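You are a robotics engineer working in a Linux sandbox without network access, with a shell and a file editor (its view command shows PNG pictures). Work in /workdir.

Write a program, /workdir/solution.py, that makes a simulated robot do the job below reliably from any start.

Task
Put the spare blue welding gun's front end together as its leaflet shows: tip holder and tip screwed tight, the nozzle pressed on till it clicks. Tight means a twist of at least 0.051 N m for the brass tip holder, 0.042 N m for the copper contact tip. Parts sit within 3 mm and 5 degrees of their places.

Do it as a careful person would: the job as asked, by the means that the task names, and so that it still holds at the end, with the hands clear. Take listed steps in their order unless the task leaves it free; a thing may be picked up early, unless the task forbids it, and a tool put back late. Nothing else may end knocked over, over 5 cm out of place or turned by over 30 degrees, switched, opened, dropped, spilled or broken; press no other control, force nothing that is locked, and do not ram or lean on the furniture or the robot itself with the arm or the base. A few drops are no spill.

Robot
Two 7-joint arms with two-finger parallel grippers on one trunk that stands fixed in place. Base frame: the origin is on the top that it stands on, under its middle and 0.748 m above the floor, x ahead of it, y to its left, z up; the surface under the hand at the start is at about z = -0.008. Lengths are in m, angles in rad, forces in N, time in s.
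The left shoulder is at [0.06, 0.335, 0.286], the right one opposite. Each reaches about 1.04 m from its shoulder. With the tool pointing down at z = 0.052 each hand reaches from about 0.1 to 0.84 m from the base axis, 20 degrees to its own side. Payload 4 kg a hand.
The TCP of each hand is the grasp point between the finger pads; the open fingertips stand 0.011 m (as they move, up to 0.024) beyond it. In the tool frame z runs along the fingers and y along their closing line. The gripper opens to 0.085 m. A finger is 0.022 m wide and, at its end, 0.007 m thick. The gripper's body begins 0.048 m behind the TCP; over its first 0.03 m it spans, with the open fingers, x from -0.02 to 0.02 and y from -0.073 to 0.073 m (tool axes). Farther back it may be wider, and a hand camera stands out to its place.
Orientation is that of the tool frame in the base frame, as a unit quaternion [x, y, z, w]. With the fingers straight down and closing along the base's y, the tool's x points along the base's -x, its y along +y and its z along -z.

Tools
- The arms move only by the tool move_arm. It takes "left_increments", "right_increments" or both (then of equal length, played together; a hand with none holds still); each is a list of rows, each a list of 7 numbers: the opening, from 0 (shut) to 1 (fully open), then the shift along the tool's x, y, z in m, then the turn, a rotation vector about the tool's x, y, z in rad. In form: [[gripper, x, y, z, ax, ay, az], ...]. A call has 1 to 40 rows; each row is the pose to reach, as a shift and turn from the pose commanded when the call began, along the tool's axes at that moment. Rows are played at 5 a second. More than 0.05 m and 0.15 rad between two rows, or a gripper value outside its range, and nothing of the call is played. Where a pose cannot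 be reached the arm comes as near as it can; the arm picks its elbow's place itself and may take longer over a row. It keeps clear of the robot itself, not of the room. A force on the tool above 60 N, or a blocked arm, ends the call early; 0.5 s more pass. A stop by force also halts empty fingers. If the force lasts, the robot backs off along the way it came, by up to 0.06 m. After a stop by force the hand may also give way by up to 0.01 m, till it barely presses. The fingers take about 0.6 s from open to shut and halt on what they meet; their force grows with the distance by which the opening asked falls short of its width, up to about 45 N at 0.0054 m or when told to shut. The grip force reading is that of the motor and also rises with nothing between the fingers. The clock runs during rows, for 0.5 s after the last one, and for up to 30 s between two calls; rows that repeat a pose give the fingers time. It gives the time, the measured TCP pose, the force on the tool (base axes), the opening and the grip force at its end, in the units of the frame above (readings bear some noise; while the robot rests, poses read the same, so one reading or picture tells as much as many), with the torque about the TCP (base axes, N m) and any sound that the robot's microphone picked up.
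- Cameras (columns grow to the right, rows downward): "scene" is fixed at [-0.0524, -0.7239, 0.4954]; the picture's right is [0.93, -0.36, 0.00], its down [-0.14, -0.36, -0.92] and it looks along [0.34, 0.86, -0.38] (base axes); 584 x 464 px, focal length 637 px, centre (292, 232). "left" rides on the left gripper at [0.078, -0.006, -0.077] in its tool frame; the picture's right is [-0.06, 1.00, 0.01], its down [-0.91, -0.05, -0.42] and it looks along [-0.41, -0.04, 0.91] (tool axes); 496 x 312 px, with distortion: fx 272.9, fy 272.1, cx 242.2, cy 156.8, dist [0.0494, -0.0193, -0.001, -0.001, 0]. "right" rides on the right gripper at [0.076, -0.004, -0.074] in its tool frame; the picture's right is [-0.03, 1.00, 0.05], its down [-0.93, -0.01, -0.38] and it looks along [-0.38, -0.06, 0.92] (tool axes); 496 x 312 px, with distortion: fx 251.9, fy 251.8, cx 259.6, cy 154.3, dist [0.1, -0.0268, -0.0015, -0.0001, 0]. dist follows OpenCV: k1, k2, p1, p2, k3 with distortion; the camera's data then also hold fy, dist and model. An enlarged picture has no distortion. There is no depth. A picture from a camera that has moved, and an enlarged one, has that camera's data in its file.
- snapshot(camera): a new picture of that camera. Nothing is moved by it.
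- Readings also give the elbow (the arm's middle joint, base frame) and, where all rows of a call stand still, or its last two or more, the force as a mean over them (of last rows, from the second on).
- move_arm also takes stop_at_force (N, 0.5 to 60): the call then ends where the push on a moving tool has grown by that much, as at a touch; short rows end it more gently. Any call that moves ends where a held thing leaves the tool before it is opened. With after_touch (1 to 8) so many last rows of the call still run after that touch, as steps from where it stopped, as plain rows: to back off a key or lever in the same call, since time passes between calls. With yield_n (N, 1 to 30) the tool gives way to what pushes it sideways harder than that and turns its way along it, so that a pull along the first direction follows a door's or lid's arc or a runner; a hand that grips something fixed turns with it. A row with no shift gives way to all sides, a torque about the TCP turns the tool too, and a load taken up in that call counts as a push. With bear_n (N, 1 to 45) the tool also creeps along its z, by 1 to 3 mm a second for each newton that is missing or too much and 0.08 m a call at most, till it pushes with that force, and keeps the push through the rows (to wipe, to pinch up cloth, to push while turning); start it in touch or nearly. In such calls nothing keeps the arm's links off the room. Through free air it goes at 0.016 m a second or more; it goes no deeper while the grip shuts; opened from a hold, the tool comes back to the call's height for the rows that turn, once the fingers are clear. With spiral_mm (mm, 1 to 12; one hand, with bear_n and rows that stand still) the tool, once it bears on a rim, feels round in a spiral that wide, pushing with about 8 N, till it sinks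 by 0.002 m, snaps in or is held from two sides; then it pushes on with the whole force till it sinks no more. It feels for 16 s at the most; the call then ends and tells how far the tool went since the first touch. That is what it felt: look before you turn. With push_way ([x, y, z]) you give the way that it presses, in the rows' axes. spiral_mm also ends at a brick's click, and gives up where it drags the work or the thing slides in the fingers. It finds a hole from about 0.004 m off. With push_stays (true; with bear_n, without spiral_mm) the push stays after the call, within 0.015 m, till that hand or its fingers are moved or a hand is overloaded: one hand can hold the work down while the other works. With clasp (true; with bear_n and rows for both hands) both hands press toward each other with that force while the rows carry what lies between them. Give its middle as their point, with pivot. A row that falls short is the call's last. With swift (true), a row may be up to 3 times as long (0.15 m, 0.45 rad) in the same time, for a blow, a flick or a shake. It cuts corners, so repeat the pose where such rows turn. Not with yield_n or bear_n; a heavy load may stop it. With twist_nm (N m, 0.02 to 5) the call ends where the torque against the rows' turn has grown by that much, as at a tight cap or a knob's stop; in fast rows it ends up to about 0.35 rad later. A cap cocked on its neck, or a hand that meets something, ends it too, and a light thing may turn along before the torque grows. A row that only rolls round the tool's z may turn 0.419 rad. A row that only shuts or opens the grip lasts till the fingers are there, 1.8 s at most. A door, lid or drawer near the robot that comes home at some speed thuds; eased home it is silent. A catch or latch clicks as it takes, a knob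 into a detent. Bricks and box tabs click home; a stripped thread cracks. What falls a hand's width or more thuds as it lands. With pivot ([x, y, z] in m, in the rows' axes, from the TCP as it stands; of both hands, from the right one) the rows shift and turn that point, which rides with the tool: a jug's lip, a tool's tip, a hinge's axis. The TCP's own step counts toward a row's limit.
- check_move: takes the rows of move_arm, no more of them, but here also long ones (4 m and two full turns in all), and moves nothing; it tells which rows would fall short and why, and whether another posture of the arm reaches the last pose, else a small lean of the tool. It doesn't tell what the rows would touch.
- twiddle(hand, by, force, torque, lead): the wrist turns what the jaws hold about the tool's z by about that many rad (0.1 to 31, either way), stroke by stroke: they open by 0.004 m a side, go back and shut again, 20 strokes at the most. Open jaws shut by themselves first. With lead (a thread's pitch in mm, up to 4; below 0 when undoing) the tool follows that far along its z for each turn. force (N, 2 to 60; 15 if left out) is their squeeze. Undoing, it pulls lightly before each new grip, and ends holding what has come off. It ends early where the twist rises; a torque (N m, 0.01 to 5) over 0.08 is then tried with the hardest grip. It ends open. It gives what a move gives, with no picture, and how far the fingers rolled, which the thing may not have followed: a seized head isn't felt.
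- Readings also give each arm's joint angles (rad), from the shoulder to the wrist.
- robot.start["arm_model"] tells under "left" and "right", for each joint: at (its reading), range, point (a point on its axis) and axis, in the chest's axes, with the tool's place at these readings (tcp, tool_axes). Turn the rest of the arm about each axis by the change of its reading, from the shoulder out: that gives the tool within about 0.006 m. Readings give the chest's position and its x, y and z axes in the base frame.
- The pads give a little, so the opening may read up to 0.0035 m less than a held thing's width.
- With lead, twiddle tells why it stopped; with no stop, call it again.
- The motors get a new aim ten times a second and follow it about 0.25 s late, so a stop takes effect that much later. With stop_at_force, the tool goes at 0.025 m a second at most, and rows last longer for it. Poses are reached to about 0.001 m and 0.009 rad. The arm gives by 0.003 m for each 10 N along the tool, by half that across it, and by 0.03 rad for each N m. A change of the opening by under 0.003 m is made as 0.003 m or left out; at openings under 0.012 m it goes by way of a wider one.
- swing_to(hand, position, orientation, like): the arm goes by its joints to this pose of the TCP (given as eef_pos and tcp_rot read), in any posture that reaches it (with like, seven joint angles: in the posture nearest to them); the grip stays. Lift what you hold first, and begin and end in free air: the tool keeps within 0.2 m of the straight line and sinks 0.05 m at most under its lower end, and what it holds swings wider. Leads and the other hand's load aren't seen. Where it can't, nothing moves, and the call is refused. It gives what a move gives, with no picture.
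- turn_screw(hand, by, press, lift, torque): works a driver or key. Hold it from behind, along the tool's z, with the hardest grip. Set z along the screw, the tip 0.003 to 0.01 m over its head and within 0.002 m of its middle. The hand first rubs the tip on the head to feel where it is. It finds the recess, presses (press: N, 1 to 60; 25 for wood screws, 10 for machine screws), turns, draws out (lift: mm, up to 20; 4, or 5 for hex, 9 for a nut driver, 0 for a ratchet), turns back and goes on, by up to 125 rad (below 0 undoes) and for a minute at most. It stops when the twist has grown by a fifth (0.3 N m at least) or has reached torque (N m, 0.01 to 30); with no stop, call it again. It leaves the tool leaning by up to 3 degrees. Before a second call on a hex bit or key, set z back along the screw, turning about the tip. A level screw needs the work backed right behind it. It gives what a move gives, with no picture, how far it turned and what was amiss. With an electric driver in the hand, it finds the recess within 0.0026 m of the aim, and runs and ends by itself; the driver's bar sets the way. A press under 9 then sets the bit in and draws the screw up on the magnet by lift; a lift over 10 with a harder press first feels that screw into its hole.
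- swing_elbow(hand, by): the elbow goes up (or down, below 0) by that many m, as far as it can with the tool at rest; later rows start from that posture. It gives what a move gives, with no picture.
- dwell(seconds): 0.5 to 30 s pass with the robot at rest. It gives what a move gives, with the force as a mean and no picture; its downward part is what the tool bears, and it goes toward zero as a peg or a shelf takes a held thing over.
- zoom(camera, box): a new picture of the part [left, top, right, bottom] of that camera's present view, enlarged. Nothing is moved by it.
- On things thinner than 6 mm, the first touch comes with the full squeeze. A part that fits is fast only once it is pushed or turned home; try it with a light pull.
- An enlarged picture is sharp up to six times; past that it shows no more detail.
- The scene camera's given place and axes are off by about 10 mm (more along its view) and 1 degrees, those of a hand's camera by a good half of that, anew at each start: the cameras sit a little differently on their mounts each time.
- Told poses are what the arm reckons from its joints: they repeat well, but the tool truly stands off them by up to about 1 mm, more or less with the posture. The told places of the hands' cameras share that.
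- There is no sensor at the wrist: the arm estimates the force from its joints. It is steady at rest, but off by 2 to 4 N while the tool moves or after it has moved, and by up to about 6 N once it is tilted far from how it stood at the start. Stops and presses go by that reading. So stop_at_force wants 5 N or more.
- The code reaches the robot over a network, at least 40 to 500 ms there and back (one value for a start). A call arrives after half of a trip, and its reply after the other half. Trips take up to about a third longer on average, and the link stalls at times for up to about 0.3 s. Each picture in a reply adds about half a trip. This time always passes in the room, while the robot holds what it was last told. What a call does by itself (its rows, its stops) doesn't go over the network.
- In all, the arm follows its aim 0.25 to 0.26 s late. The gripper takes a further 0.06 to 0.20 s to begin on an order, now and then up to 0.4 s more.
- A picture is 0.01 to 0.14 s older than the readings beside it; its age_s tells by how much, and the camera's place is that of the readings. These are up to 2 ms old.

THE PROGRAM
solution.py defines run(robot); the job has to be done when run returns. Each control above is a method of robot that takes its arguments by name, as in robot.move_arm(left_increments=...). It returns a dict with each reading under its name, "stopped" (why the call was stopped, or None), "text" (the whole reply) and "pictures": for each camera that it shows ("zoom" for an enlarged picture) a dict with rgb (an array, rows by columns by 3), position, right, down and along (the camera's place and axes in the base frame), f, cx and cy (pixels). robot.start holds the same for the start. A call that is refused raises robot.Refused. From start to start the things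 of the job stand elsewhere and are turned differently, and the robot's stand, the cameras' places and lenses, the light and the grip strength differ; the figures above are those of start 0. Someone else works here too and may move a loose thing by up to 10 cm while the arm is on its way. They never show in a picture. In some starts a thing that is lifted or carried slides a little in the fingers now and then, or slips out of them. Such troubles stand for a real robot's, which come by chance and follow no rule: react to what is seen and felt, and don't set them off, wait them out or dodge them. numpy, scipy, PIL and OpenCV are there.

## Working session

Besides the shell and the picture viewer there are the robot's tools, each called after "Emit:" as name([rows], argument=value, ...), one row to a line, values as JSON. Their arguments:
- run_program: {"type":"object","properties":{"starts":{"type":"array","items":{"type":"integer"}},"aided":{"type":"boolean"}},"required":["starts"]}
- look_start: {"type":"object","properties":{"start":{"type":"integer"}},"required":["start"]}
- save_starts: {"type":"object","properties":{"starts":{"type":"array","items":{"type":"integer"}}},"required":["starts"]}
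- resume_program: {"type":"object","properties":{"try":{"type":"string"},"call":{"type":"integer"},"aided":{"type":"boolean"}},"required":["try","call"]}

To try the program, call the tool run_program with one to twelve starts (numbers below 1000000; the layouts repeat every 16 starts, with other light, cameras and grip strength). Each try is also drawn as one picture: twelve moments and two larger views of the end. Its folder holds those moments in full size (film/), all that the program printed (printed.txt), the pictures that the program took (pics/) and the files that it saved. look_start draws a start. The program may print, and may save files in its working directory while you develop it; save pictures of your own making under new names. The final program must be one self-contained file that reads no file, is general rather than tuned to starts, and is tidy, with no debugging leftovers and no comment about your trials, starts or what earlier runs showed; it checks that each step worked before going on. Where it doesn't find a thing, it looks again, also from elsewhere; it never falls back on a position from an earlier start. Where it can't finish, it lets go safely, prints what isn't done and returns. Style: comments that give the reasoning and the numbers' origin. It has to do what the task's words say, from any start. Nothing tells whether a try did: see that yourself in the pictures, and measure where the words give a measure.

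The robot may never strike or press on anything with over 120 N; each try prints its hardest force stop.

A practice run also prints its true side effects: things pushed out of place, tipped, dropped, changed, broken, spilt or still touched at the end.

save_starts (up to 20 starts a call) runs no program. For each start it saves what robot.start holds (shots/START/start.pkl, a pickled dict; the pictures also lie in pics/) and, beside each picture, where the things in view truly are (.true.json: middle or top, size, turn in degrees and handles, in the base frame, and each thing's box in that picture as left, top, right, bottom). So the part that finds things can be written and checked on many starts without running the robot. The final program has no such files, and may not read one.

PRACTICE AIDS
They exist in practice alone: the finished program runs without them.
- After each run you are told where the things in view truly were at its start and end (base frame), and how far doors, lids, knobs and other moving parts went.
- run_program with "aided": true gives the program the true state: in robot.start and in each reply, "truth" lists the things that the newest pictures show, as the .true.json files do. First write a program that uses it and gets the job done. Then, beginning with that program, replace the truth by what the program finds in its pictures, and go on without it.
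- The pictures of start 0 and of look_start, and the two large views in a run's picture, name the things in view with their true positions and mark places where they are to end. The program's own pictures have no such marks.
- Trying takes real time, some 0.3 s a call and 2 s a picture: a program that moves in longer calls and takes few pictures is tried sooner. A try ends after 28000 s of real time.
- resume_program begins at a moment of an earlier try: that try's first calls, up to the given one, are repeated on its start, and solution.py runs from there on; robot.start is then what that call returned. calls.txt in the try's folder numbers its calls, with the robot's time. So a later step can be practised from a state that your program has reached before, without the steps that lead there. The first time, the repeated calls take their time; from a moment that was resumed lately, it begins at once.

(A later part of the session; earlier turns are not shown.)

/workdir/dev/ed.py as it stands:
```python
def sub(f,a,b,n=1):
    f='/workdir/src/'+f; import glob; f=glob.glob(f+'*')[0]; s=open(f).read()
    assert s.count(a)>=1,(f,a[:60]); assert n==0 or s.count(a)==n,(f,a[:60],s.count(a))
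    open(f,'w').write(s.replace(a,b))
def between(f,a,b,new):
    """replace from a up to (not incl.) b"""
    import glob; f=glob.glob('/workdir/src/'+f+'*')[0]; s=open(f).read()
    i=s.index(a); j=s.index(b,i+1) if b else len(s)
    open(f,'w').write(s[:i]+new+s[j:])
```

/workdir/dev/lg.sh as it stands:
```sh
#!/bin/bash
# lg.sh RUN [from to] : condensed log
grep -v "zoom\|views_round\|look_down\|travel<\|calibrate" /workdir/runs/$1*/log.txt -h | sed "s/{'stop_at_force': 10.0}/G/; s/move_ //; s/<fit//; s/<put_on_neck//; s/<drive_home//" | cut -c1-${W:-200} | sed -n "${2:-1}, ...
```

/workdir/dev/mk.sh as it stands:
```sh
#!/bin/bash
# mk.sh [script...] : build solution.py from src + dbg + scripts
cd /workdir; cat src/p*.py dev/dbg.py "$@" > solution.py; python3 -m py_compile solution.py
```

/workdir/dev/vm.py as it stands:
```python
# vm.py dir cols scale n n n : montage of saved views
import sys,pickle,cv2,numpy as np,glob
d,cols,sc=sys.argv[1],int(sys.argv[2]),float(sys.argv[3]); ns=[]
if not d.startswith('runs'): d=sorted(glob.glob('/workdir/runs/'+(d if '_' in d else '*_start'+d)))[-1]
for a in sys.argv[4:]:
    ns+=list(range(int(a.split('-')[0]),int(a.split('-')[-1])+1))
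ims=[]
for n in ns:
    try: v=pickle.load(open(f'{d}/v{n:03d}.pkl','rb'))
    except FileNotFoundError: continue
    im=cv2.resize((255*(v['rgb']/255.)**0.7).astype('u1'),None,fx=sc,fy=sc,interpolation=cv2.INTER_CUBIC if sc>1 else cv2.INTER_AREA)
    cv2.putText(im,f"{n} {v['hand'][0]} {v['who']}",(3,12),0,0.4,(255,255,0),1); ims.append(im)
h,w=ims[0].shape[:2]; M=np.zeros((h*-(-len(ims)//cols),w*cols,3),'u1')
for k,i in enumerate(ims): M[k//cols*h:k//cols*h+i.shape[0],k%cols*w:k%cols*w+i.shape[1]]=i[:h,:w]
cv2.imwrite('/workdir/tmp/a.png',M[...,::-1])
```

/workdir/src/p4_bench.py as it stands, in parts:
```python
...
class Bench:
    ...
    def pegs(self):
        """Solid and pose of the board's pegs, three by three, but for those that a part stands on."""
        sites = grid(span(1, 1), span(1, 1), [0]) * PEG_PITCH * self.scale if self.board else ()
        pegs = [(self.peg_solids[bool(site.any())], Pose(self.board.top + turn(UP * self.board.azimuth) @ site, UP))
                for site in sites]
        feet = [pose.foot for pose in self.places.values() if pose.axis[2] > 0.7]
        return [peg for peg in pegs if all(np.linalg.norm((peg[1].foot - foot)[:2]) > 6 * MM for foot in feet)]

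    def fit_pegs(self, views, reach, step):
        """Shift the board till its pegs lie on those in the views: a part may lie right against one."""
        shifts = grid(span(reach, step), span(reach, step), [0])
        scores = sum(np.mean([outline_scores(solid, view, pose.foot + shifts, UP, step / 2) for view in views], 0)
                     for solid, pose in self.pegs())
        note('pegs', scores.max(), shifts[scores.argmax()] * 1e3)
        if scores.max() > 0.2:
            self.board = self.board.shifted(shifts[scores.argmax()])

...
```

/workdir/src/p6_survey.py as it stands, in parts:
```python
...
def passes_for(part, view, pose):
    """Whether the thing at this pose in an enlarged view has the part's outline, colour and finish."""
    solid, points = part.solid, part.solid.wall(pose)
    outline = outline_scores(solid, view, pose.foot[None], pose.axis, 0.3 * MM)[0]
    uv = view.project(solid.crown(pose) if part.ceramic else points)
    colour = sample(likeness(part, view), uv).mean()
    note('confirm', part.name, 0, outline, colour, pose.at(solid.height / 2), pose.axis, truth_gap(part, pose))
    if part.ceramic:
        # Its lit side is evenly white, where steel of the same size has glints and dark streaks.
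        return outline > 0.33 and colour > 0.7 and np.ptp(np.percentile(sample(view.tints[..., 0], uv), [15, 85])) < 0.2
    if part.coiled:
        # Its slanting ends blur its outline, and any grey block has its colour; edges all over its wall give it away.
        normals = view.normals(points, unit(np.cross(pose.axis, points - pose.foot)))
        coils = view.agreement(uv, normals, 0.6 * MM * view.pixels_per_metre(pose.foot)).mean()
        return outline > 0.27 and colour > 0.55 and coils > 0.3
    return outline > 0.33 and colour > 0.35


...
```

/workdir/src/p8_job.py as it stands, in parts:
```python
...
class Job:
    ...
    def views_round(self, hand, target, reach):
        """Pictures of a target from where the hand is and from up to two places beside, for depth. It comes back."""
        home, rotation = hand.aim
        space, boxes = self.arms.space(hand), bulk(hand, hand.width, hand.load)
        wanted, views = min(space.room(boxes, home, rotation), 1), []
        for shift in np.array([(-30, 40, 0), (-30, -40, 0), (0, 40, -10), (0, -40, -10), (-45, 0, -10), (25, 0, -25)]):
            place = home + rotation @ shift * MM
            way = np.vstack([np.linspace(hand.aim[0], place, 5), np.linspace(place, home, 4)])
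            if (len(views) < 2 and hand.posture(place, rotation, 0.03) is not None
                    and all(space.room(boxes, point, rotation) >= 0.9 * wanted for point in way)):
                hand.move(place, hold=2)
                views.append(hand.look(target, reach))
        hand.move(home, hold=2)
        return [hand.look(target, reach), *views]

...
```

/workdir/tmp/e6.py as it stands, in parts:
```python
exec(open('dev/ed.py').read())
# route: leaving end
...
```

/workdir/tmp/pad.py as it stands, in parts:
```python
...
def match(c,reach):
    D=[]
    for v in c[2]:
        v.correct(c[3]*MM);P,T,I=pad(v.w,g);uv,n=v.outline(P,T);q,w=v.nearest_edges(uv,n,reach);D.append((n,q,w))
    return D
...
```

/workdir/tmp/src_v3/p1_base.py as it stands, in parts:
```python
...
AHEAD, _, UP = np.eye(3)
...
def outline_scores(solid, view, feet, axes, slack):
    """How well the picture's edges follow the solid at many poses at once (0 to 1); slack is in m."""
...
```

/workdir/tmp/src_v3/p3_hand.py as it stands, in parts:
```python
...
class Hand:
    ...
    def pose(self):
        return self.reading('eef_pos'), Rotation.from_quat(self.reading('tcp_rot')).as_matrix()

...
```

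```bash
cd /workdir && grep -n "measure_part v" runs/027_start53/log.txt | head -8; grep -h "# fitted" runs/027_*/log.txt | tr -s ' ' | cut -d' ' -f5- | tr '\n' ';'; grep -n "confirm insulator" -B1 runs/027_start53/log.txt | grep zoom | head; python3 - <<'EOF'
import re,glob
for f in sorted(glob.glob('/workdir/runs/027*/log.txt')):
    n=0;o=[]
    for l in open(f):
        if 'zoom' in l and 'views_round' in l: n+=1
        elif l.startswith('  #') and n: o.append(l.split()[1][0]+str(n)); n=0
    print(f[-16:-8],*o)
EOF
```

```text
134:122 zoom r views_round<measure_part v43
136:124 zoom r views_round<measure_part v44
138:126 zoom r views_round<measure_part v45
185:162 zoom r views_round<measure_part v54
187:164 zoom r views_round<measure_part v55
640:554 zoom l views_round<measure_part v225
642:556 zoom l views_round<measure_part v226
644:558 zoom l views_round<measure_part v227
[-1.1 -1.1 0.2] tilt 0;[-0.8 -0.1 0.2] tilt 0;[-0.6 -0. -0.3] tilt 0;[-0.2 -0.4 0.1] tilt 0;[-2.2 0.3 -0.7] tilt 97;[-0.9 -0.2 -0.5] tilt 97;[-2. -0.5 -0.3] tilt 0;[-0.6 0.6 -0.7] tilt 0;[-1.4 -0.1 0. ] tilt 0;[ 0.6 -0.3 1. ] tilt 0;[-0.4 -0.8 1.2] tilt 0;[0. 0.6 1. ] tilt 0;[0.8 0.1 0.4] tilt 0;[-0.3 -0.4 0.9] tilt 0;[1.1 0.3 0.9] tilt 90;[0.2 1.5 0.3] tilt 90;[1.4 0.3 1.3] tilt 90;[-0.2 -0.9 1.8] tilt 0;[ 0.7 -0.8 1.4] tilt 0;[-0.3 -0.2 0.1] tilt 0;[-0.9 0.5 0.1] tilt 0;[0. 0.9 0.3] tilt 0;[-0.1 0. -0. ] tilt 97;[-1. -0.1 0.8] tilt 97;[ 0.4 -0.3 0. ] tilt 0;[-0.3 1. 0.7] tilt 0;[0.1 0.2 0.7] tilt 0;[ 0. -0. 0.4] tilt 0;[-0.6 0.6 3.1] tilt 0;[144.1 156.7 -4.8] tilt 90;[0.2 1.1 1.6] tilt 0;[ 1.2 -0.1 0.6] tilt 0;[0.9 0.5 0.5] tilt 0;[0.8 0.6 0.4] tilt 0;[ 0.2 -0.2 0.7] tilt 0;[0.2 0.3 0.6] tilt 0;[0.8 0.3 0.9] tilt 0;[ 0.8 -0.3 1. ] tilt 0;[-0.3 0.6 0.6] tilt 180;[ 0.3 0.4 -0.1] tilt 0;[ 0.6 0.7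 -1. ] tilt 0;[-0.1 -0.1 1.3] tilt 97;[-0.5 0.3 0.1] tilt 97;[-0.4 0.1 0.8] tilt 0;[-0.4 1. 1. ] tilt 0;[0.7 0.2 1.1] tilt 0;79-75 zoom l confirm<scan v29
224-195 zoom l confirm<scan v63
241-207 zoom l confirm<scan v70
292-254 zoom l confirm<scan v88
294-255 zoom l confirm<scan v89
296-256 zoom l confirm<scan v90
378-330 zoom l confirm<scan v124
391-340 zoom l confirm<scan v129
442-387 zoom l confirm<scan v147
444-388 zoom l confirm<scan v148
_start48 m3 n3 o3 m3 n3 o3 m3 m3 n3 o3 m3 m3 n2 o3 o3 m3 n3 o3 m3 n3 o3 o3 m3 n3 o3
_start51 m3 n3 o3 m3 m3 n3 o3 m3 n3 o3 m3 n3 o3 o3 m3 m3 m3 n3 o3 m3 n3 o3 o3 m3 n3 o3
_start52 m3 n3 o3 m3 m3 n3 o3 m3 n3 o3 m3 m3 n3 o3 o3 m3 n3 o3 m3 n3 o3 o3 m3 n3 o3
_start53 m3 n3 o3 m2 o3 m3
_start58 m3 n3 o3 m3 n3 o3 m3 n3 o3 m3 n3 o3 o3 m3 n3 o3 m3 n3 o3 o3 m3 n3 o3
_start59 m3 n3 o3 m3 n3 o3 m3 m3 n3 o3 m3 m3 n3 o3 o3 m3 n3 o3 m3 n3 o3 o3 m3 n3 o3
```

```bash
cd /workdir && python3 dev/vm.py runs/027_start53 3 0.9 54 55 63 62 227 29
```

```text
(no output)
```

View /workdir/tmp/a.png

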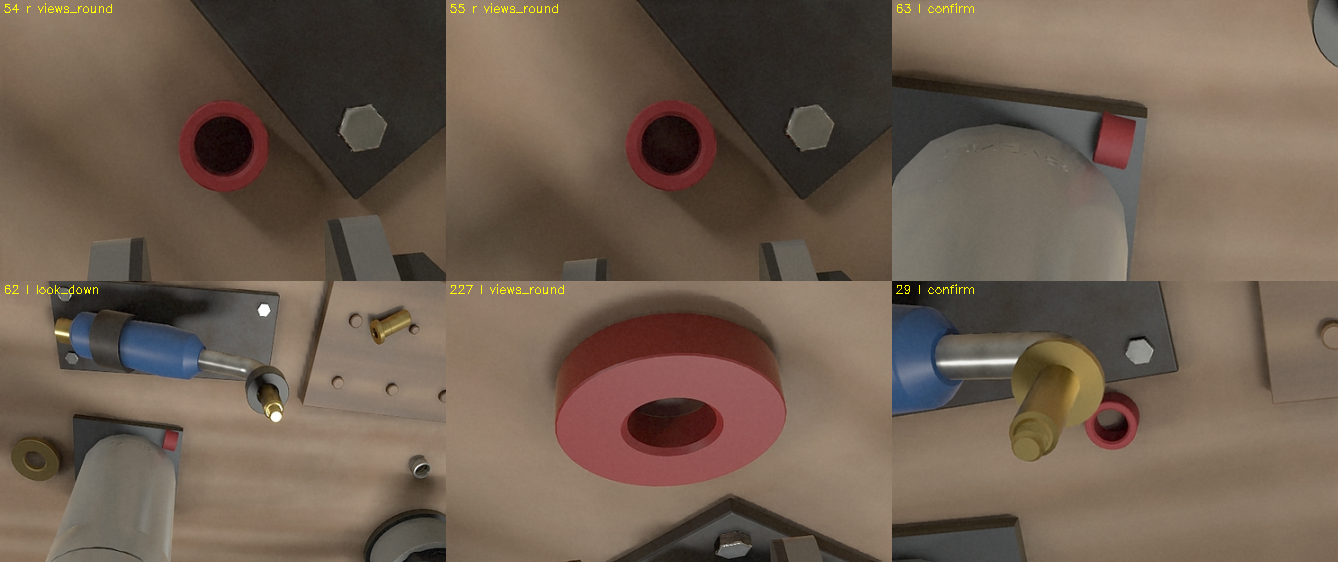

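```bash
cd /workdir && python3 - <<'EOF'
import re,glob,numpy as np
R={}
for f in sorted(glob.glob('/workdir/runs/02[4-7]*/log.txt')):
    for l in open(f):
        m=re.match(r'  # measure ([a-z ]+) ([-\d.]+) .*gap \[([^\]]*)\]',l)
        if m: R.setdefault((m.group(1),np.linalg.norm(np.array(m.group(3).split(),float))<5),[]).append(round(float(m.group(2)),2))
for k in sorted(R): print(k,len(R[k]),sorted(R[k])[:6] if k[1] else sorted(R[k])[-6:])
EOF
grep "confirm insulator" runs/027_start53/log.txt | cut -c1-150 | sort -k5 | tail -12
```

```text
('contact tip', np.True_) 21 [0.45, 0.48, 0.49, 0.51, 0.51, 0.52]
('diffuser', np.True_) 26 [0.24, 0.25, 0.37, 0.44, 0.45, 0.53]
('heat shield', np.False_) 2 [0.01, 0.02]
('heat shield', np.True_) 29 [0.42, 0.46, 0.46, 0.46, 0.51, 0.51]
('insulator', np.False_) 3 [0.02, 0.02, 0.27]
('insulator', np.True_) 35 [0.62, 0.62, 0.62, 0.63, 0.63, 0.65]
('nozzle', np.True_) 20 [0.4, 0.4, 0.43, 0.44, 0.45, 0.45]
('spring', np.False_) 16 [0.37, 0.37, 0.37, 0.38, 0.38, 0.39]
('spring', np.True_) 30 [0.35, 0.35, 0.36, 0.37, 0.38, 0.42]
('tip holder', np.False_) 7 [0.03, 0.14, 0.14, 0.14, 0.14, 0.16]
('tip holder', np.True_) 38 [0.16, 0.17, 0.17, 0.18, 0.34, 0.36]
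  # confirm insulator 0 0.2211 1.0 [0.254  0.4664 0.005 ] [0.3274 0.9449 0.    ] gap [149.  173.4   4. ] tilt 90
  # confirm insulator 0 0.2394 0.9882 [0.2415 0.5616 0.0038] [ 0.9976 -0.0699  0.    ] gap [136.5 268.6   2.8] tilt 90
  # confirm insulator 0 0.241 1.0 [0.2407 0.5612 0.0027] [ 0.9713 -0.2377  0.    ] gap [135.7 268.2   1.7] tilt 90
  # confirm insulator 0 0.4323 0.4087 [0.248  0.4491 0.0007] [0.3889 0.05   0.9199] gap [143.  156.1  -0.3] tilt 90
  # confirm insulator 0 0.5253 0.6704 [0.1057 0.2941 0.0031] [0.0846 0.9964 0.    ] gap [0.7 1.1 2.1] tilt 90
  # confirm insulator 0 0.5648 1.0 [0.1053 0.2938 0.0022] [0.0796 0.9968 0.    ] gap [0.3 0.8 1.2] tilt 90
  # confirm insulator 0 0.5716 1.0 [0.1054 0.2933 0.0023] [0.1045 0.9945 0.    ] gap [0.4 0.3 1.3] tilt 90
  # confirm insulator 0 0.6122 0.8293 [ 0.1537  0.2392 -0.0023] [0. 0. 1.] gap [-0.3  1.2 -0.3] tilt 0
  # confirm insulator 0 0.6407 0.8912 [ 0.1039  0.2937 -0.0007] [0.1788 0.9839 0.    ] gap [-1.1  0.7 -1.7] tilt 90
  # confirm insulator 0 0.683 1.0 [0.1056 0.2935 0.0022] [0.1244 0.9922 0.    ] gap [0.6 0.5 1.2] tilt 90
  # confirm insulator 0 0.7007 1.0 [0.1048 0.2939 0.001 ] [0.1492 0.9888 0.    ] gap [-0.2  0.9 -0. ] tilt 90
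  # confirm insulator 0 0.7299 1.0 [0.1053 0.2929 0.0021] [ 0.0739  0.9923 -0.0997] gap [ 0.3 -0.1  1.1] tilt 90
```

```bash
cd /workdir && cat > tmp/t47.py <<'EOF'
import re,glob,numpy as np,sys
R={}
for f in sorted(glob.glob(f'/workdir/runs/{sys.argv[1]}*/log.txt')):
    for l in open(f):
        m=re.match(r'  # confirm ([a-z ]+) 0 ([-\d.]+) ([-\d.]+) .*gap \[([^\]]*)\]',l)
        if m: R.setdefault((m.group(1),bool(np.linalg.norm(np.array(m.group(4).split(),float))<6)),[]).append((round(float(m.group(2)),2),round(float(m.group(3)),2)))
for k in sorted(R):
    s=sorted(R[k],key=lambda a:a[0]*a[1]); print(k,len(s),s[:5] if k[1] else s[-4:],min(a[1] for a in s) if k[1] else '')
EOF
python3 tmp/t47.py '02[6-7]'
```

```text
('contact tip', True) 41 [(0.55, 0.55), (0.37, 0.91), (0.52, 0.74), (0.48, 0.84), (0.52, 0.78)] 0.55
('diffuser', False) 2 [(0.51, 0.63), (0.52, 0.65)] 
('diffuser', True) 36 [(0.59, 1.0), (0.6, 1.0), (0.6, 1.0), (0.62, 1.0), (0.66, 0.95)] 0.95
('heat shield', False) 9 [(0.28, 0.91), (0.28, 0.95), (0.3, 0.89), (0.3, 0.91)] 
('heat shield', True) 18 [(0.63, 0.6), (0.47, 0.98), (0.54, 0.88), (0.65, 0.83), (0.68, 0.82)] 0.6
('insulator', False) 38 [(0.22, 1.0), (0.22, 1.0), (0.24, 0.99), (0.24, 1.0)] 
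('insulator', True) 34 [(0.53, 0.67), (0.61, 0.83), (0.76, 0.68), (0.65, 0.82), (0.75, 0.73)] 0.67
('nozzle', False) 5 [(0.15, 0.96), (0.15, 0.97), (0.21, 0.86), (0.19, 0.97)] 
('nozzle', True) 39 [(0.42, 0.62), (0.44, 0.63), (0.46, 0.68), (0.47, 0.68), (0.51, 0.63)] 0.62
('spring', False) 7 [(0.31, 0.92), (0.3, 0.97), (0.31, 0.96), (0.59, 0.83)] 
('spring', True) 30 [(0.37, 0.83), (0.41, 0.97), (0.48, 0.88), (0.47, 0.9), (0.48, 0.9)] 0.83
('tip holder', False) 48 [(0.5, 0.99), (0.51, 0.98), (0.53, 0.96), (0.53, 0.99)] 
('tip holder', True) 34 [(0.42, 0.48), (0.44, 0.48), (0.46, 0.47), (0.28, 0.92), (0.3, 0.92)] 0.47
```

```bash
cd /workdir && cat > tmp/e8.py <<'EOF'
exec(open('dev/ed.py').read())
sub('p6',"return outline > 0.33 and colour > 0.35","return outline > 0.33 and outline * colour > 0.19")
sub('p8',"""        for shift in np.array([(-30, 40, 0), (-30, -40, 0), (0, 40, -10), (0, -40, -10), (-45, 0, -10), (25, 0, -25)]):
""","""        for shift in np.array([(-30, 40, 0), (-30, -40, 0), (0, 40, -10), (0, -40, -10), (-45, 0, -10),
                               (0, 25, -30), (0, -25, -30), (30, 0, 0), (0, 0, -50)]):
""")
sub('p4',"scores = sum(np.mean([outline_scores(solid, view, pose.foot + shifts, UP, step / 2) for view in views], 0)\n                     for solid, pose in self.pegs())",
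"scores = sum(np.maximum(outline_scores(solid, view, pose.foot + shifts, UP, step / 2), 0) / len(views)\n                     for view in views for solid, pose in self.pegs())")
EOF
python3 tmp/e8.py; dev/mk.sh; cp -r src tmp/src_v4
```

```text
(no output)
```

Emit:
run_program(starts=[65,66,69,70,71,72,73,76,77,78], aided=true)

```text
start 65: the program ran to its end; ended at 1069 s after 435 calls; force stops 0; side effects: none; picture: runs/028_start65/film.png
truly, at the start (base frame, m): black heat shield middle [0.16, 0.026, 0.0], turned 7.0 degrees; red insulator middle [0.383, 0.031, -0.001], turned -95.0 degrees; nozzle spring middle [0.171, 0.065, -0.001], turned -12.0 degrees; white gas diffuser middle [0.233, 0.114, 0.002], turned 162.0 degrees; brass tip holder middle [0.269, 0.009, 0.021], turned -94.0 degrees; copper contact tip middle [0.287, -0.03, 0.015], turned -93.0 degrees; gas nozzle middle [0.341, 0.019, 0.048], turned 82.0 degrees; dumbbell grip middle [0.325, 0.581, 0.046], turned -88.0 degrees; welding gun leaflet middle [0.557, 0.095, 0.122], turned -88.0 degrees; black leg insert middle [0.397, -0.099, 0.002], turned -104.0 degrees; gun parts board middle [0.29, 0.021, 0.008], turned -93.0 degrees; hand guard middle [0.282, 0.354, -0.001], turned -49.0 degrees; dumbbell leaflet middle [0.6, 0.695, 0.122], turned -83.0 degrees; long steel rib middle [0.312, -0.212, 0.025], turned -93.0 degrees; hand guard middle [0.247, 0.489, -0.001], turned -60.0 degrees; long steel rib middle [0.275, -0.21, 0.025], turned -93.0 degrees
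truly, at the end (base frame, m): black heat shield middle [0.272, 0.156, 0.117], turned 49.0 degrees; red insulator middle [0.272, 0.156, 0.13], turned -34.0 degrees; white gas diffuser middle [0.272, 0.156, 0.165], turned -83.0 degrees; copper contact tip middle [0.272, 0.156, 0.188], turned 25.0 degrees; gas nozzle middle [0.272, 0.156, 0.166], turned 94.0 degrees; dumbbell grip middle [0.325, 0.581, 0.046], turned -88.0 degrees; rusty dumbbell disc middle [0.27, 0.728, 0.007], turned -107.0 degrees; timing sprocket middle [0.19, 0.594, 0.005], turned -55.0 degrees
heat shield: the fingers did not close on it
heat shield: in place
insulator: in place
spring: in place
tip holder: in place
diffuser: in place
contact tip: in place
nozzle: in place
cpu 74 pics 134

start 66: the program ran to its end; ended at 1195 s after 521 calls; force stops 0; side effects: none; picture: runs/028_start66/film.png
truly, at the start (base frame, m): black heat shield middle [0.417, -0.163, 0.007], turned 166.0 degrees; red insulator middle [0.337, 0.017, 0.006], turned -5.0 degrees; nozzle spring middle [0.34, -0.189, 0.007], turned 25.0 degrees; brass tip holder middle [0.316, -0.123, 0.028], turned -4.0 degrees; copper contact tip middle [0.319, -0.154, 0.022], turned -85.0 degrees; gas nozzle middle [0.364, -0.101, 0.054], turned -5.0 degrees; long steel rib middle [0.346, -0.342, 0.03], turned -90.0 degrees; long steel rib middle [0.38, -0.342, 0.03], turned -90.0 degrees; long steel rib middle [0.312, -0.341, 0.03], turned -90.0 degrees; long steel rib middle [0.278, -0.341, 0.03], turned -90.0 degrees; long rib comb middle [0.329, -0.342, 0.012], turned -90.0 degrees; welding gun leaflet middle [0.558, 0.123, 0.122], turned -84.0 degrees; black leg insert middle [0.467, -0.291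, 0.01], turned -72.0 degrees; black leg insert middle [0.446, -0.366, 0.01], turned -85.0 degrees; black leg insert middle [0.463, -0.214, 0.01], turned -97.0 degrees; black leg insert middle [0.48, -0.445, 0.01], turned -92.0 degrees
truly, at the end (base frame, m): black heat shield middle [0.279, 0.028, 0.121], turned 107.0 degrees; red insulator middle [0.279, 0.028, 0.134], turned -30.0 degrees; nozzle spring middle [0.279, 0.028, 0.146], turned 54.0 degrees; brass tip holder middle [0.279, 0.028, 0.168], turned -30.0 degrees; copper contact tip middle [0.279, 0.028, 0.19], turned 122.0 degrees; gas nozzle middle [0.279, 0.027, 0.168], turned -8.0 degrees; slotted steel plate middle [0.312, -0.638, 0.003], turned -82.0 degrees
heat shield: in place
insulator: in place
spring: the fingers did not close on it
spring: in place
tip holder: in place
diffuser: in place
contact tip: in place
nozzle: in place
cpu 105 pics 165

start 69: the program ran to its end; ended at 1335 s after 775 calls; force stops 0; side effects: none; picture: runs/028_start69/film.png
truly, at the start (base frame, m): black heat shield middle [0.256, 0.236, -0.001], turned -76.0 degrees; red insulator middle [0.154, 0.238, -0.002], turned -42.0 degrees; nozzle spring middle [0.107, 0.036, -0.002], turned -113.0 degrees; white gas diffuser middle [0.345, 0.042, 0.002], turned 35.0 degrees; brass tip holder middle [0.236, 0.124, 0.013], turned 33.0 degrees; copper contact tip middle [0.235, 0.051, 0.014], turned -89.0 degrees; gas nozzle middle [0.285, 0.103, 0.047], turned 9.0 degrees; black leg insert middle [0.411, 0.011, 0.001], turned -33.0 degrees; black leg insert middle [0.42, -0.078, 0.001], turned -71.0 degrees; gun parts board middle [0.234, 0.102, 0.007], turned -89.0 degrees;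 welding gun leaflet middle [0.446, 0.313, 0.124], turned -96.0 degrees; long steel rib middle [0.288, -0.127, 0.022], turned -86.0 degrees; long steel rib middle [0.254, -0.129, 0.022], turned -86.0 degrees; long steel rib middle [0.219, -0.132, 0.022], turned -86.0 degrees; black leg insert middle [0.427, -0.149, 0.001], turned -67.0 degrees; dumbbell grip middle [0.209, 0.682, 0.044], turned -65.0 degrees
truly, at the end (base frame, m): black heat shield middle [0.204, 0.234, 0.115], turned 2.0 degrees; red insulator middle [0.204, 0.234, 0.129], turned -4.0 degrees; nozzle spring middle [0.204, 0.234, 0.142], turned -136.0 degrees; white gas diffuser middle [0.345, 0.042, 0.002], turned 35.0 degrees; brass tip holder middle [0.236, 0.124, 0.013], turned 33.0 degrees; copper contact tip middle [0.235, 0.051, 0.014], turned -89.0 degrees; gas nozzle middle [0.285, 0.103, 0.047], turned 9.0 degrees; dumbbell grip middle [0.209, 0.682, 0.044], turned -65.0 degrees; dumbbell leaflet middle [0.463, 0.794, 0.124], turned -73.0 degrees; hand guard middle [0.223, 0.565, -0.003], turned -66.0 degrees
heat shield: in place
insulator: in place
spring: in place
tip holder: the fingers did not close on it
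tip holder: the fingers did not close on it
tip holder: something is in the way of the fingers
tip holder: it is no longer where it was seen
tip holder: it is no longer where it was seen
tip holder: the fingers did not close on it
tip holder: it is nowhere to be seen
tip holder: it is no longer where it was seen
tip holder: it is no longer where it was seen
tip holder: it is no longer where it was seen
tip holder: it is no longer where it was seen
tip holder: it is no longer where it was seen
Stopped: the tip holder could not be fitted. Not done: tip holder, diffuser, contact tip, nozzle.
cpu 334 pics 302

start 70: the program ran to its end; ended at 800 s after 397 calls; force stops 0; side effects: none; picture: runs/028_start70/film.png
truly, at the start (base frame, m): black heat shield middle [0.199, 0.246, -0.001], turned 109.0 degrees; nozzle spring middle [0.395, 0.208, -0.001], turned 169.0 degrees; white gas diffuser middle [0.152, 0.26, 0.002], turned -91.0 degrees; brass tip holder middle [0.278, 0.133, 0.02], turned -15.0 degrees; copper contact tip middle [0.272, 0.105, 0.014], turned -84.0 degrees; gas nozzle middle [0.315, 0.159, 0.046], turned -127.0 degrees; welding gun leaflet middle [0.566, 0.369, 0.116], turned -85.0 degrees; black leg insert middle [0.446, 0.051, 0.002], turned -60.0 degrees; long steel rib middle [0.335, -0.066, 0.024], turned -84.0 degrees; long steel rib middle [0.3, -0.07, 0.024], turned -84.0 degrees; long steel rib middle [0.264, -0.074, 0.024], turned -84.0 degrees; gun parts board middle [0.267, 0.154, 0.007], turned -84.0 degrees; black leg insert middle [0.475, -0.033, 0.002], turned -92.0 degrees; hand guard middle [0.238, 0.493, -0.002], turned -120.0 degrees; long steel rib middle [0.229, -0.077, 0.024], turned -84.0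 degrees; black leg insert middle [0.415, -0.096, 0.002], turned -84.0 degrees
truly, at the end (base frame, m): black heat shield middle [0.238, 0.294, 0.112], turned 72.0 degrees; nozzle spring middle [0.237, 0.294, 0.137], turned -173.0 degrees; white gas diffuser middle [0.237, 0.294, 0.158], turned -32.0 degrees; brass tip holder middle [0.238, 0.294, 0.158], turned 171.0 degrees; copper contact tip middle [0.238, 0.294, 0.181], turned 86.0 degrees; gas nozzle middle [0.238, 0.294, 0.159], turned -117.0 degrees; dumbbell grip middle [0.161, 0.721, 0.044], turned -97.0 degrees; timing sprocket middle [0.126, 0.551, 0.004], turned -138.0 degrees; timing sprocket middle [0.072, 0.717, 0.004], turned -29.0 degrees
heat shield: in place
insulator: in place
spring: in place
tip holder: in place
diffuser: in place
contact tip: in place
nozzle: in place
cpu 75 pics 131

start 71: the program ran to its end; ended at 1124 s after 510 calls; force stops 0; side effects: none; picture: runs/028_start71/film.png
truly, at the start (base frame, m): black heat shield middle [0.233, -0.057, 0.017], turned 34.0 degrees; red insulator middle [0.219, 0.016, 0.001], turned 158.0 degrees; nozzle spring middle [0.339, -0.035, 0.016], turned 120.0 degrees; white gas diffuser middle [0.258, 0.013, 0.005], turned -36.0 degrees; brass tip holder middle [0.267, -0.088, 0.024], turned 111.0 degrees; copper contact tip middle [0.264, -0.14, 0.018], turned -94.0 degrees; gas nozzle middle [0.32, -0.091, 0.052], turned 118.0 degrees; black leg insert middle [0.387, -0.217, 0.005], turned -120.0 degrees; black leg insert middle [0.364, -0.293, 0.005], turned -94.0 degrees; black leg insert middle [0.359, -0.364, 0.005], turned -94.0 degrees; long steel rib middle [0.286, -0.321, 0.027], turned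 -94.0 degrees; welding gun leaflet middle [0.546, 0.053, 0.135], turned -86.0 degrees; long steel rib middle [0.25, -0.319, 0.027], turned -94.0 degrees; black leg insert middle [0.371, -0.463, 0.005], turned -107.0 degrees; long steel rib middle [0.213, -0.317, 0.027], turned -94.0 degrees; long rib comb middle [0.232, -0.318, 0.007], turned -94.0 degrees
truly, at the end (base frame, m): black heat shield middle [0.251, 0.045, 0.122], turned 51.0 degrees; nozzle spring middle [0.251, 0.046, 0.149], turned 133.0 degrees; white gas diffuser middle [0.252, 0.045, 0.172], turned -9.0 degrees; brass tip holder middle [0.251, 0.045, 0.172], turned -102.0 degrees; copper contact tip middle [0.251, 0.045, 0.196], turned 45.0 degrees; gas nozzle middle [0.252, 0.045, 0.172], turned 124.0 degrees; rusty dumbbell disc middle [0.205, 0.612, 0.009], turned -111.0 degrees; slotted steel plate middle [0.225, -0.635, -0.002], turned -96.0 degrees; dumbbell grip middle [0.341, 0.452, 0.051], turned -76.0 degrees; welding table leaflet middle [0.522, -0.62, 0.135], turned -93.0 degrees
heat shield: in place
insulator: in place
spring: the fingers did not close on it
spring: in place
tip holder: it slipped out of the fingers
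tip holder: the fingers did not close on it
tip holder: in place
diffuser: in place
contact tip: in place
nozzle: in place
cpu 129 pics 165

start 72: the program ran to its end; ended at 819 s after 401 calls; force stops 0; side effects: none; picture: runs/028_start72/film.png
truly, at the start (base frame, m): black heat shield middle [0.481, 0.028, 0.009], turned -87.0 degrees; red insulator middle [0.274, 0.251, 0.003], turned 80.0 degrees; nozzle spring middle [0.244, 0.056, 0.003], turned 69.0 degrees; white gas diffuser middle [0.381, 0.208, 0.007], turned -1.0 degrees; brass tip holder middle [0.377, 0.087, 0.024], turned 146.0 degrees; copper contact tip middle [0.391, 0.047, 0.019], turned -93.0 degrees; gas nozzle middle [0.442, 0.093, 0.05], turned -149.0 degrees; long steel rib middle [0.277, -0.089, 0.027], turned -40.0 degrees; black leg insert middle [0.445, -0.025, 0.006], turned -96.0 degrees; long steel rib middle [0.255, -0.115, 0.027], turned -40.0 degrees; black leg insert middle [0.458, -0.097, 0.006], turned -75.0 degrees; long steel rib middle [0.233, -0.141, 0.027], turned -40.0 degrees; gun parts board middle [0.394, 0.095, 0.011], turned -93.0 degrees; black leg insert middle [0.473, -0.165, 0.006], turned -68.0 degrees; long rib comb middle [0.244, -0.128, 0.009], turned -40.0 degrees; long steel rib middle [0.211, -0.167, 0.027], turned -40.0 degrees
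truly, at the end (base frame, m): black heat shield middle [0.338, 0.251, 0.115], turned -35.0 degrees; red insulator middle [0.338, 0.251, 0.128], turned 97.0 degrees; nozzle spring middle [0.338, 0.251, 0.14], turned 117.0 degrees; white gas diffuser middle [0.338, 0.251, 0.161], turned -12.0 degrees; brass tip holder middle [0.338, 0.251, 0.161], turned -164.0 degrees; copper contact tip middle [0.338, 0.251, 0.183], turned -41.0 degrees; gas nozzle middle [0.339, 0.251, 0.161], turned -135.0 degrees; dumbbell grip middle [0.376, 0.604, 0.052], turned -95.0 degrees; timing sprocket middle [0.249, 0.657, 0.009], turned -153.0 degrees; timing sprocket middle [0.298, 0.583, 0.009], turned -114.0 degrees
heat shield: in place
insulator: in place
spring: in place
tip holder: in place
diffuser: in place
contact tip: in place
nozzle: in place
cpu 78 pics 132

start 73: the program ran to its end; ended at 903 s after 410 calls; force stops 0; side effects: none; picture: runs/028_start73/film.png
truly, at the start (base frame, m): red insulator middle [0.399, -0.075, 0.002], turned 58.0 degrees; nozzle spring middle [0.262, -0.085, 0.016], turned -86.0 degrees; white gas diffuser middle [0.398, -0.179, 0.005], turned 161.0 degrees; brass tip holder middle [0.279, -0.147, 0.023], turned 51.0 degrees; copper contact tip middle [0.267, -0.183, 0.018], turned -101.0 degrees; gas nozzle middle [0.325, -0.144, 0.049], turned -74.0 degrees; black leg insert middle [0.45, -0.341, 0.005], turned -86.0 degrees; black leg insert middle [0.452, -0.416, 0.005], turned -138.0 degrees; long steel rib middle [0.318, -0.396, 0.024], turned -94.0 degrees; black leg insert middle [0.423, -0.266, 0.005], turned -76.0 degrees; black leg insert middle [0.389, -0.458, 0.005], turned -45.0 degrees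; long steel rib middle [0.287, -0.394, 0.024], turned -94.0 degrees; welding gun leaflet middle [0.573, -0.071, 0.125], turned -90.0 degrees; long steel rib middle [0.255, -0.391, 0.024], turned -94.0 degrees; long rib comb middle [0.271, -0.392, 0.007], turned -94.0 degrees; long steel rib middle [0.224, -0.389, 0.024], turned -94.0 degrees
truly, at the end (base frame, m): black heat shield middle [0.264, -0.012, 0.115], turned 36.0 degrees; red insulator middle [0.264, -0.012, 0.128], turned 40.0 degrees; white gas diffuser middle [0.264, -0.012, 0.161], turned -108.0 degrees; copper contact tip middle [0.264, -0.012, 0.183], turned 75.0 degrees; gas nozzle middle [0.265, -0.012, 0.161], turned -70.0 degrees; slotted steel plate middle [0.299, -0.679, -0.001], turned -78.0 degrees
heat shield: in place
insulator: in place
spring: in place
tip holder: in place
diffuser: it is no longer where it was seen
diffuser: in place
contact tip: in place
nozzle: in place
cpu 68 pics 136

start 76: the program ran to its end; ended at 1396 s after 540 calls; force stops 0; side effects: none; picture: runs/028_start76/film.png
truly, at the start (base frame, m): black heat shield middle [0.409, -0.015, 0.007], turned -97.0 degrees; red insulator middle [0.18, -0.109, 0.021], turned -131.0 degrees; nozzle spring middle [0.328, -0.099, 0.007], turned 139.0 degrees; white gas diffuser middle [0.279, 0.012, 0.026], turned -3.0 degrees; brass tip holder middle [0.244, -0.057, 0.03], turned -108.0 degrees; copper contact tip middle [0.237, -0.095, 0.024], turned -98.0 degrees; gas nozzle middle [0.279, -0.066, 0.058], turned -158.0 degrees; black leg insert middle [0.398, -0.156, 0.01], turned -50.0 degrees; long steel rib middle [0.332, -0.299, 0.032], turned -91.0 degrees; black leg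 insert middle [0.408, -0.267, 0.01], turned -91.0 degrees; long steel rib middle [0.296, -0.299, 0.032], turned -91.0 degrees; long steel rib middle [0.259, -0.298, 0.032], turned -91.0 degrees; black leg insert middle [0.407, -0.339, 0.01], turned -91.0 degrees; long steel rib middle [0.223, -0.297, 0.032], turned -91.0 degrees; long rib comb middle [0.277, -0.298, 0.013], turned -91.0 degrees; black leg insert middle [0.405, -0.411, 0.01], turned -91.0 degrees
truly, at the end (base frame, m): black heat shield middle [0.28, 0.063, 0.131], turned -78.0 degrees; nozzle spring middle [0.28, 0.063, 0.159], turned 81.0 degrees; white gas diffuser middle [0.28, 0.064, 0.182], turned 38.0 degrees; brass tip holder middle [0.28, 0.064, 0.182], turned 79.0 degrees; copper contact tip middle [0.28, 0.064, 0.206], turned -161.0 degrees; gas nozzle middle [0.281, 0.065, 0.183], turned -136.0 degrees; rusty dumbbell disc middle [0.272, 0.645, 0.015], turned -123.0 degrees; dumbbell grip middle [0.321, 0.493, 0.053], turned -101.0 degrees; slotted steel plate middle [0.307, -0.584, 0.003], turned -91.0 degrees; timing sprocket middle [0.204, 0.51, 0.011], turned -67.0 degrees
heat shield: in place
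insulator: in place
spring: in place
tip holder: something is in the way of the fingers
tip holder: in place
diffuser: in place
contact tip: in place
nozzle: in place
cpu 183 pics 172

start 77: the program ran to its end; ended at 1010 s after 396 calls; force stops 0; side effects: none; picture: runs/028_start77/film.png
truly, at the start (base frame, m): black heat shield middle [0.132, -0.086, 0.005], turned -115.0 degrees; red insulator middle [0.194, 0.078, 0.004], turned 25.0 degrees; nozzle spring middle [0.374, -0.037, 0.004], turned 130.0 degrees; white gas diffuser middle [0.161, 0.028, 0.007], turned -110.0 degrees; brass tip holder middle [0.277, -0.029, 0.027], turned -4.0 degrees; copper contact tip middle [0.282, -0.066, 0.021], turned -91.0 degrees; gas nozzle middle [0.337, -0.013, 0.056], turned 179.0 degrees; welding gun leaflet middle [0.593, 0.177, 0.129], turned -87.0 degrees; hand guard middle [0.333, 0.376, 0.003], turned -133.0 degrees; long steel rib middle [0.297, -0.254, 0.026], turned -93.0 degrees; long steel rib middle [0.264, -0.252, 0.026], turned -93.0 degrees; gun parts board middle [0.283, -0.012, 0.013], turned -91.0 degrees; long steel rib middle [0.231, -0.25, 0.026], turned -93.0 degrees; black leg insert middle [0.405, -0.13, 0.006], turned -63.0 degrees; black leg insert middle [0.405, -0.225, 0.006], turned -74.0 degrees; long steel rib middle [0.198, -0.248, 0.026], turned -93.0 degrees
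truly, at the end (base frame, m): black heat shield middle [0.265, 0.111, 0.128], turned -79.0 degrees; nozzle spring middle [0.265, 0.111, 0.156], turned 22.0 degrees; white gas diffuser middle [0.264, 0.111, 0.179], turned 8.0 degrees; copper contact tip middle [0.264, 0.11, 0.203], turned 110.0 degrees; gas nozzle middle [0.264, 0.111, 0.179], turned -160.0 degrees; rusty dumbbell disc middle [0.282, 0.687, 0.013], turned -96.0 degrees; dumbbell grip middle [0.361, 0.531, 0.047], turned -125.0 degrees; slotted steel plate middle [0.289, -0.554, 0.0], turned -99.0 degrees
heat shield: in place
insulator: in place
spring: in place
tip holder: in place
diffuser: in place
contact tip: in place
nozzle: in place
cpu 73 pics 125

start 78: the program ran to its end; ended at 865 s after 418 calls; force stops 0; side effects: none; picture: runs/028_start78/film.png
truly, at the start (base frame, m): black heat shield middle [0.372, -0.076, 0.002], turned -137.0 degrees; red insulator middle [0.13, -0.138, 0.001], turned -96.0 degrees; nozzle spring middle [0.352, 0.072, 0.001], turned 93.0 degrees; white gas diffuser middle [0.161, 0.037, 0.004], turned -89.0 degrees; brass tip holder middle [0.239, -0.022, 0.022], turned 179.0 degrees; copper contact tip middle [0.255, -0.071, 0.017], turned -91.0 degrees; gas nozzle middle [0.305, -0.023, 0.048], turned 114.0 degrees; welding gun leaflet middle [0.534, 0.058, 0.135], turned -87.0 degrees; black leg insert middle [0.355, -0.146, 0.004], turned -78.0 degrees; black leg insert middle [0.409, -0.208, 0.004], turned -63.0 degrees; long steel rib middle [0.287, -0.255, 0.027], turned -91.0 degrees; black leg insert middle [0.362, -0.294, 0.004], turned -91.0 degrees; long steel rib middle [0.25, -0.254, 0.027], turned -91.0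 degrees; gun parts board middle [0.256, -0.022, 0.009], turned -91.0 degrees; long steel rib middle [0.214, -0.254, 0.027], turned -91.0 degrees; long rib comb middle [0.232, -0.254, 0.007], turned -91.0 degrees
truly, at the end (base frame, m): black heat shield middle [0.233, 0.114, 0.114], turned -159.0 degrees; nozzle spring middle [0.233, 0.115, 0.14], turned 108.0 degrees; white gas diffuser middle [0.233, 0.115, 0.161], turned -8.0 degrees; brass tip holder middle [0.233, 0.114, 0.161], turned -31.0 degrees; copper contact tip middle [0.233, 0.114, 0.183], turned -20.0 degrees; gas nozzle middle [0.233, 0.115, 0.161], turned 150.0 degrees; dumbbell grip middle [0.281, 0.543, 0.046], turned -139.0 degrees; rusty dumbbell disc middle [0.24, 0.669, 0.009], turned -58.0 degrees; slotted steel plate middle [0.263, -0.539, -0.003], turned -91.0 degrees
heat shield: in place
insulator: it is no longer where it was seen
insulator: in place
spring: in place
tip holder: in place
diffuser: in place
contact tip: in place
nozzle: in place
cpu 71 pics 137
```

```bash
cd /workdir; grep -B1 "confirm tip holder\|# measure tip holder" runs/028_start69/log.txt | grep -v "^--" | tr -s ' ' | paste - - | sed 's/.*\(v[0-9]*\)\t/\1/' | cut -c1-150 | head -24; echo; W=170 dev/lg.sh 028_start76 | grep -v "confirm" | grep -B9 "TROUBLE";  W=170 dev/lg.sh 028_start71 | grep -v "confirm" | grep -B11 "TROUBLE tip"
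```

```text
v30 # confirm tip holder 0 0.3162 0.9539 [ 0.1836 -0.019 -0.0054] [-0.1283 0.9832 -0.13 ] gap [ -52.4 -143. -18.4] tilt 97
v31 # confirm tip holder 0 0.1851 1.0 [ 0.2868 -0.0085 -0.0074] [-0.1528 0.9797 -0.13 ] gap [ 50.8 -132.5 -20.4] tilt 97
v32 # confirm tip holder 0 0.1989 0.9659 [ 0.2537 -0.0113 0.0007] [-0.1528 0.9797 -0.13 ] gap [ 17.7 -135.3 -12.3] tilt 97
v41 # confirm tip holder 0 0.1179 1.0 [ 0.1093 0.0126 -0.0087] [ 0.985 -0.1132 -0.13 ] gap [-126.7 -111.4 -21.7] tilt 97
v42 # confirm tip holder 0 0.1288 1.0 [ 0.1656 0.191 -0.0045] [-0.0146 0.9914 -0.13 ] gap [-70.4 67. -17.5] tilt 97
v43 # confirm tip holder 0 0.1667 1.0 [ 0.1509 0.2568 -0.0051] [-0.9905 -0.0446 -0.13 ] gap [-85.1 132.8 -18.1] tilt 97
v48 # confirm tip holder 0 0.2056 1.0 [ 0.2866 -0.008 -0.0086] [-0.2371 0.8313 -0.5027] gap [ 50.6 -132. -21.6] tilt 97
v49 # confirm tip holder 0 0.1115 1.0 [ 0.2838 0.1982 -0.0043] [-0.1036 0.9861 -0.13 ] gap [ 47.8 74.2 -17.3] tilt 97
v50 # confirm tip holder 0 0.1177 1.0 [ 0.2986 0.1984 -0.0024] [-0.0839 0.988 -0.13 ] gap [ 62.6 74.4 -15.4] tilt 97
v97 # confirm tip holder 0 0.6086 0.6665 [0.2343 0.1228 0.0123] [ 0.5339 -0.8355 -0.13 ] gap [-1.7 -1.2 -0.7] tilt 97
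v105 # confirm tip holder 0 0.2952 0.9788 [ 0.1838 -0.0169 -0.0046] [-0.1467 0.8776 -0.4563] gap [ -52.2 -140.9 -17.6] tilt 97
v106 # confirm tip holder 0 0.201 1.0 [ 0.2864 -0.0084 -0.0052] [-0.1957 0.9083 -0.3697] gap [ 50.4 -132.4 -18.2] tilt 97
v107 # confirm tip holder 0 0.2049 0.9091 [ 0.2184 -0.0167 -0.0055] [-0.1479 0.9804 -0.13 ] gap [ -17.6 -140.7 -18.5] tilt 97
v124 # confirm tip holder 0 0.4559 0.9166 [0.2491 0.4503 0.0126] [0.1498 0.0993 0.9837] gap [ 13.1 326.3 -0.4] tilt 97
v150 # measure tip holder 0.3609 [ 2. 0.4 -0.6] [0.1498 0.0993 0.9837] gap [ 15.1 326.7 -1. ] tilt 97
v155 # confirm tip holder 0 0.4738 0.9028 [0.2503 0.4493 0.014 ] [ 0.1985 -0.05 0.9788] gap [ 14.3 325.3 1. ] tilt 97
v158 # measure tip holder 0.2821 [ 0.2 1.4 -8.4] [0.0991 0.1493 0.9838] gap [ 14.5 326.7 -7.4] tilt 97
v163 # confirm tip holder 0 0.4594 0.6601 [ 0.2236 0.5645 -0.0044] [-0. -0. -1.] gap [-12.4 440.5 -17.4] tilt 97
v166 # measure tip holder 0.22 [ 0.8 1.6 -7.2] [-0. -0. -1.] gap [-11.6 442.1 -24.6] tilt 97
v169 # measure tip holder 0.217 [0. 0. 0.] [-0. -0. -1.] gap [-12.1 441.7 -25.3] tilt 97
v174 # confirm tip holder 0 0.3497 0.5807 [0.2223 0.5661 0.0147] [0. 0. 1.] gap [-13.7 442.1 1.7] tilt 97
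v177 # measure tip holder 0.1261 [ 3.4 1. -1.5] [0.1498 0.0993 0.9837] gap [-10.3 443.1 0.2] tilt 97
v182 # confirm tip holder 0 0.4694 0.8332 [ 0.2237 0.566 -0.0045] [-0. -0. -1.] gap [-12.3 442. -17.5] tilt 97
v185 # measure tip holder 0.1973 [ 0.8 -0.4 -7.2] [-0. -0. -1.] gap [-11.5 441.6 -24.7] tilt 97

  # plan 13 True 3.7132
  # measure tip holder 0.5785 [-1.4  0.4  0.3] [0. 0. 1.] gap [-0.2  0.1 -0.8] tilt 0
  # pegs 0.3395 [ 0.  -0.4  0. ]
  # fitted gap [-0.7  0.2 -0.1] tilt 0
  # grasp tip holder right cost 0.535 room 1.0 w 0.0138 0.0285 az 2.7 lean -0.1396 mid [-3.7368  0.     20.873 ] True
  # plan 14 True 1.1105
337 729.4 r pick_up  [230.8, -51.0, 104.0] F [-1.7, 0.2, 0.9] w 28.1  
338 732.6 r pick_up G [236.0, -52.5, 59.0] F [-3.1, 0.2, 2.5] w 28.1 stopped in row 12 (right hand): the force on the tool changed by as much as 
339 734.3 r pick_up  [230.0, -50.8, 104.5] F [-0.5, 0.7, -1.3] w 28.1  
  # TROUBLE tip holder something is in the way of the fingers
  # grasp tip holder left cost 0.3447 room 1.0 w 0.0134 0.0279 az -2.618 lean 0.0 mid [-2.     -0.     16.8324] True
  # plan 9 True 1.5756
  # measure tip holder 0.6477 [ 0.   0.4 -0.6] [0. 0. 1.] gap [-0.3 -0.1  0.3] tilt 0
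  # pegs 0.4104 [-0.8  0.   0. ]
  # fitted gap [-0.2  0.   0.1] tilt 0
  # grasp tip holder left cost 0.3433 room 1.0 w 0.0134 0.0279 az -2.7214 lean 0.0 mid [-0.      0.     18.8324] True
  # plan 10 True 1.071
243 426.8 l pick_up  [266.5, -88.3, 99.1] F [2.3, 1.1, -0.5] w 27.6  
244 430.4 l pick_up G [266.8, -87.8, 42.9] F [-0.3, 1.0, -0.1] w 27.6  
245 432.7 l pick_up  [267.0, -87.9, 43.0] F [-0.3, 1.0, 0.1] w 13.6  
246 434.5 l pick_up  [266.7, -88.3, 64.8] F [1.1, 1.7, -0.6] w 13.6  
  # TROUBLE tip holder it slipped out of the fingers
--
  # plan 11 True 2.362
  # measure tip holder 0.6615 [ 0.4  0.6 -0.9] [ 0.0344  0.9909 -0.13  ] gap [-0.4 -0.2  1.2] tilt 97
  # pegs 1.0132 [1.6 0.  0. ]
  # fitted gap [-0.5  0.   1. ] tilt 97
  # grasp tip holder left cost 3.8305 room 0.8666 w 0.0293 0.0394 az -0.0311 lean 0.0 mid [ 4.  0. 25.] False
  # plan 12 True 2.5892
280 492.3 l pick_up  [263.1, -66.9, 93.6] F [0.9, -1.5, 0.3] w 40.0  
281 495.4 l pick_up G [263.6, -66.4, 43.2] F [-1.9, 1.1, 0.5] w 40.0  
282 497.7 l pick_up  [264.0, -66.8, 45.7] F [1.8, 1.8, -1.1] w 25.2 stopped in row 3 (left hand): the held thing left the tool; the commanded p 
283 499.7 l pick_up  [264.0, -66.8, 45.7] F [2.0, 1.5, -1.9] w 39.2  
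284 501.1 l pick_up  [264.2, -66.7, 93.4] F [0.2, 0.9, -3.0] w 39.2  
  # TROUBLE tip holder the fingers did not close on it
```

```bash
cd /workdir && W=170 dev/lg.sh 028_start69 | grep -v "confirm" | grep -m1 -B12 "TROUBLE"; python3 dev/vm.py runs/028_start69 3 0.9 27 97 100 124 150 166
```

```text
  # on neck spring 0.4243 0.1386 excess 1.0 [0. 0. 1.] gap [0.7 0.7 1. ] tilt 0
  # grasp tip holder right cost 0.7529 room 1.0 w 0.013 0.0308 az 1.3706 lean 0.3142 mid [-0.7551 -0.2259 20.593 ] True
  # plan 13 True 5.2539
  # measure tip holder 0.3609 [ 2.   0.4 -0.6] [0.1498 0.0993 0.9837] gap [ 15.1 326.7  -1. ] tilt 97
  # fitted gap [ 15.1 326.6  -0.7] tilt 97
  # grasp tip holder right cost 0.7636 room 1.0 w 0.013 0.0308 az 1.4165 lean 0.3142 mid [-0.76   -0.2316 20.5898] True
  # plan 14 True 1.7722
426 751.9 r pick_up  [248.5, 428.1, 84.3] F [-1.3, 1.5, 2.0] w 31.4  
427 755.2 r pick_up G [251.3, 444.3, 32.4] F [-1.1, 0.4, 2.8] w 31.4  
428 757.2 r pick_up  [250.4, 444.7, 32.4] F [-0.5, 0.9, 3.3] w 8.3  
429 759.3 r pick_up  [250.4, 444.7, 32.4] F [-0.5, 0.8, 3.3] w 31.4  
430 761.5 r pick_up  [248.3, 428.2, 84.1] F [-1.7, 0.0, 2.8] w 31.4  
  # TROUBLE tip holder the fingers did not close on it
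```

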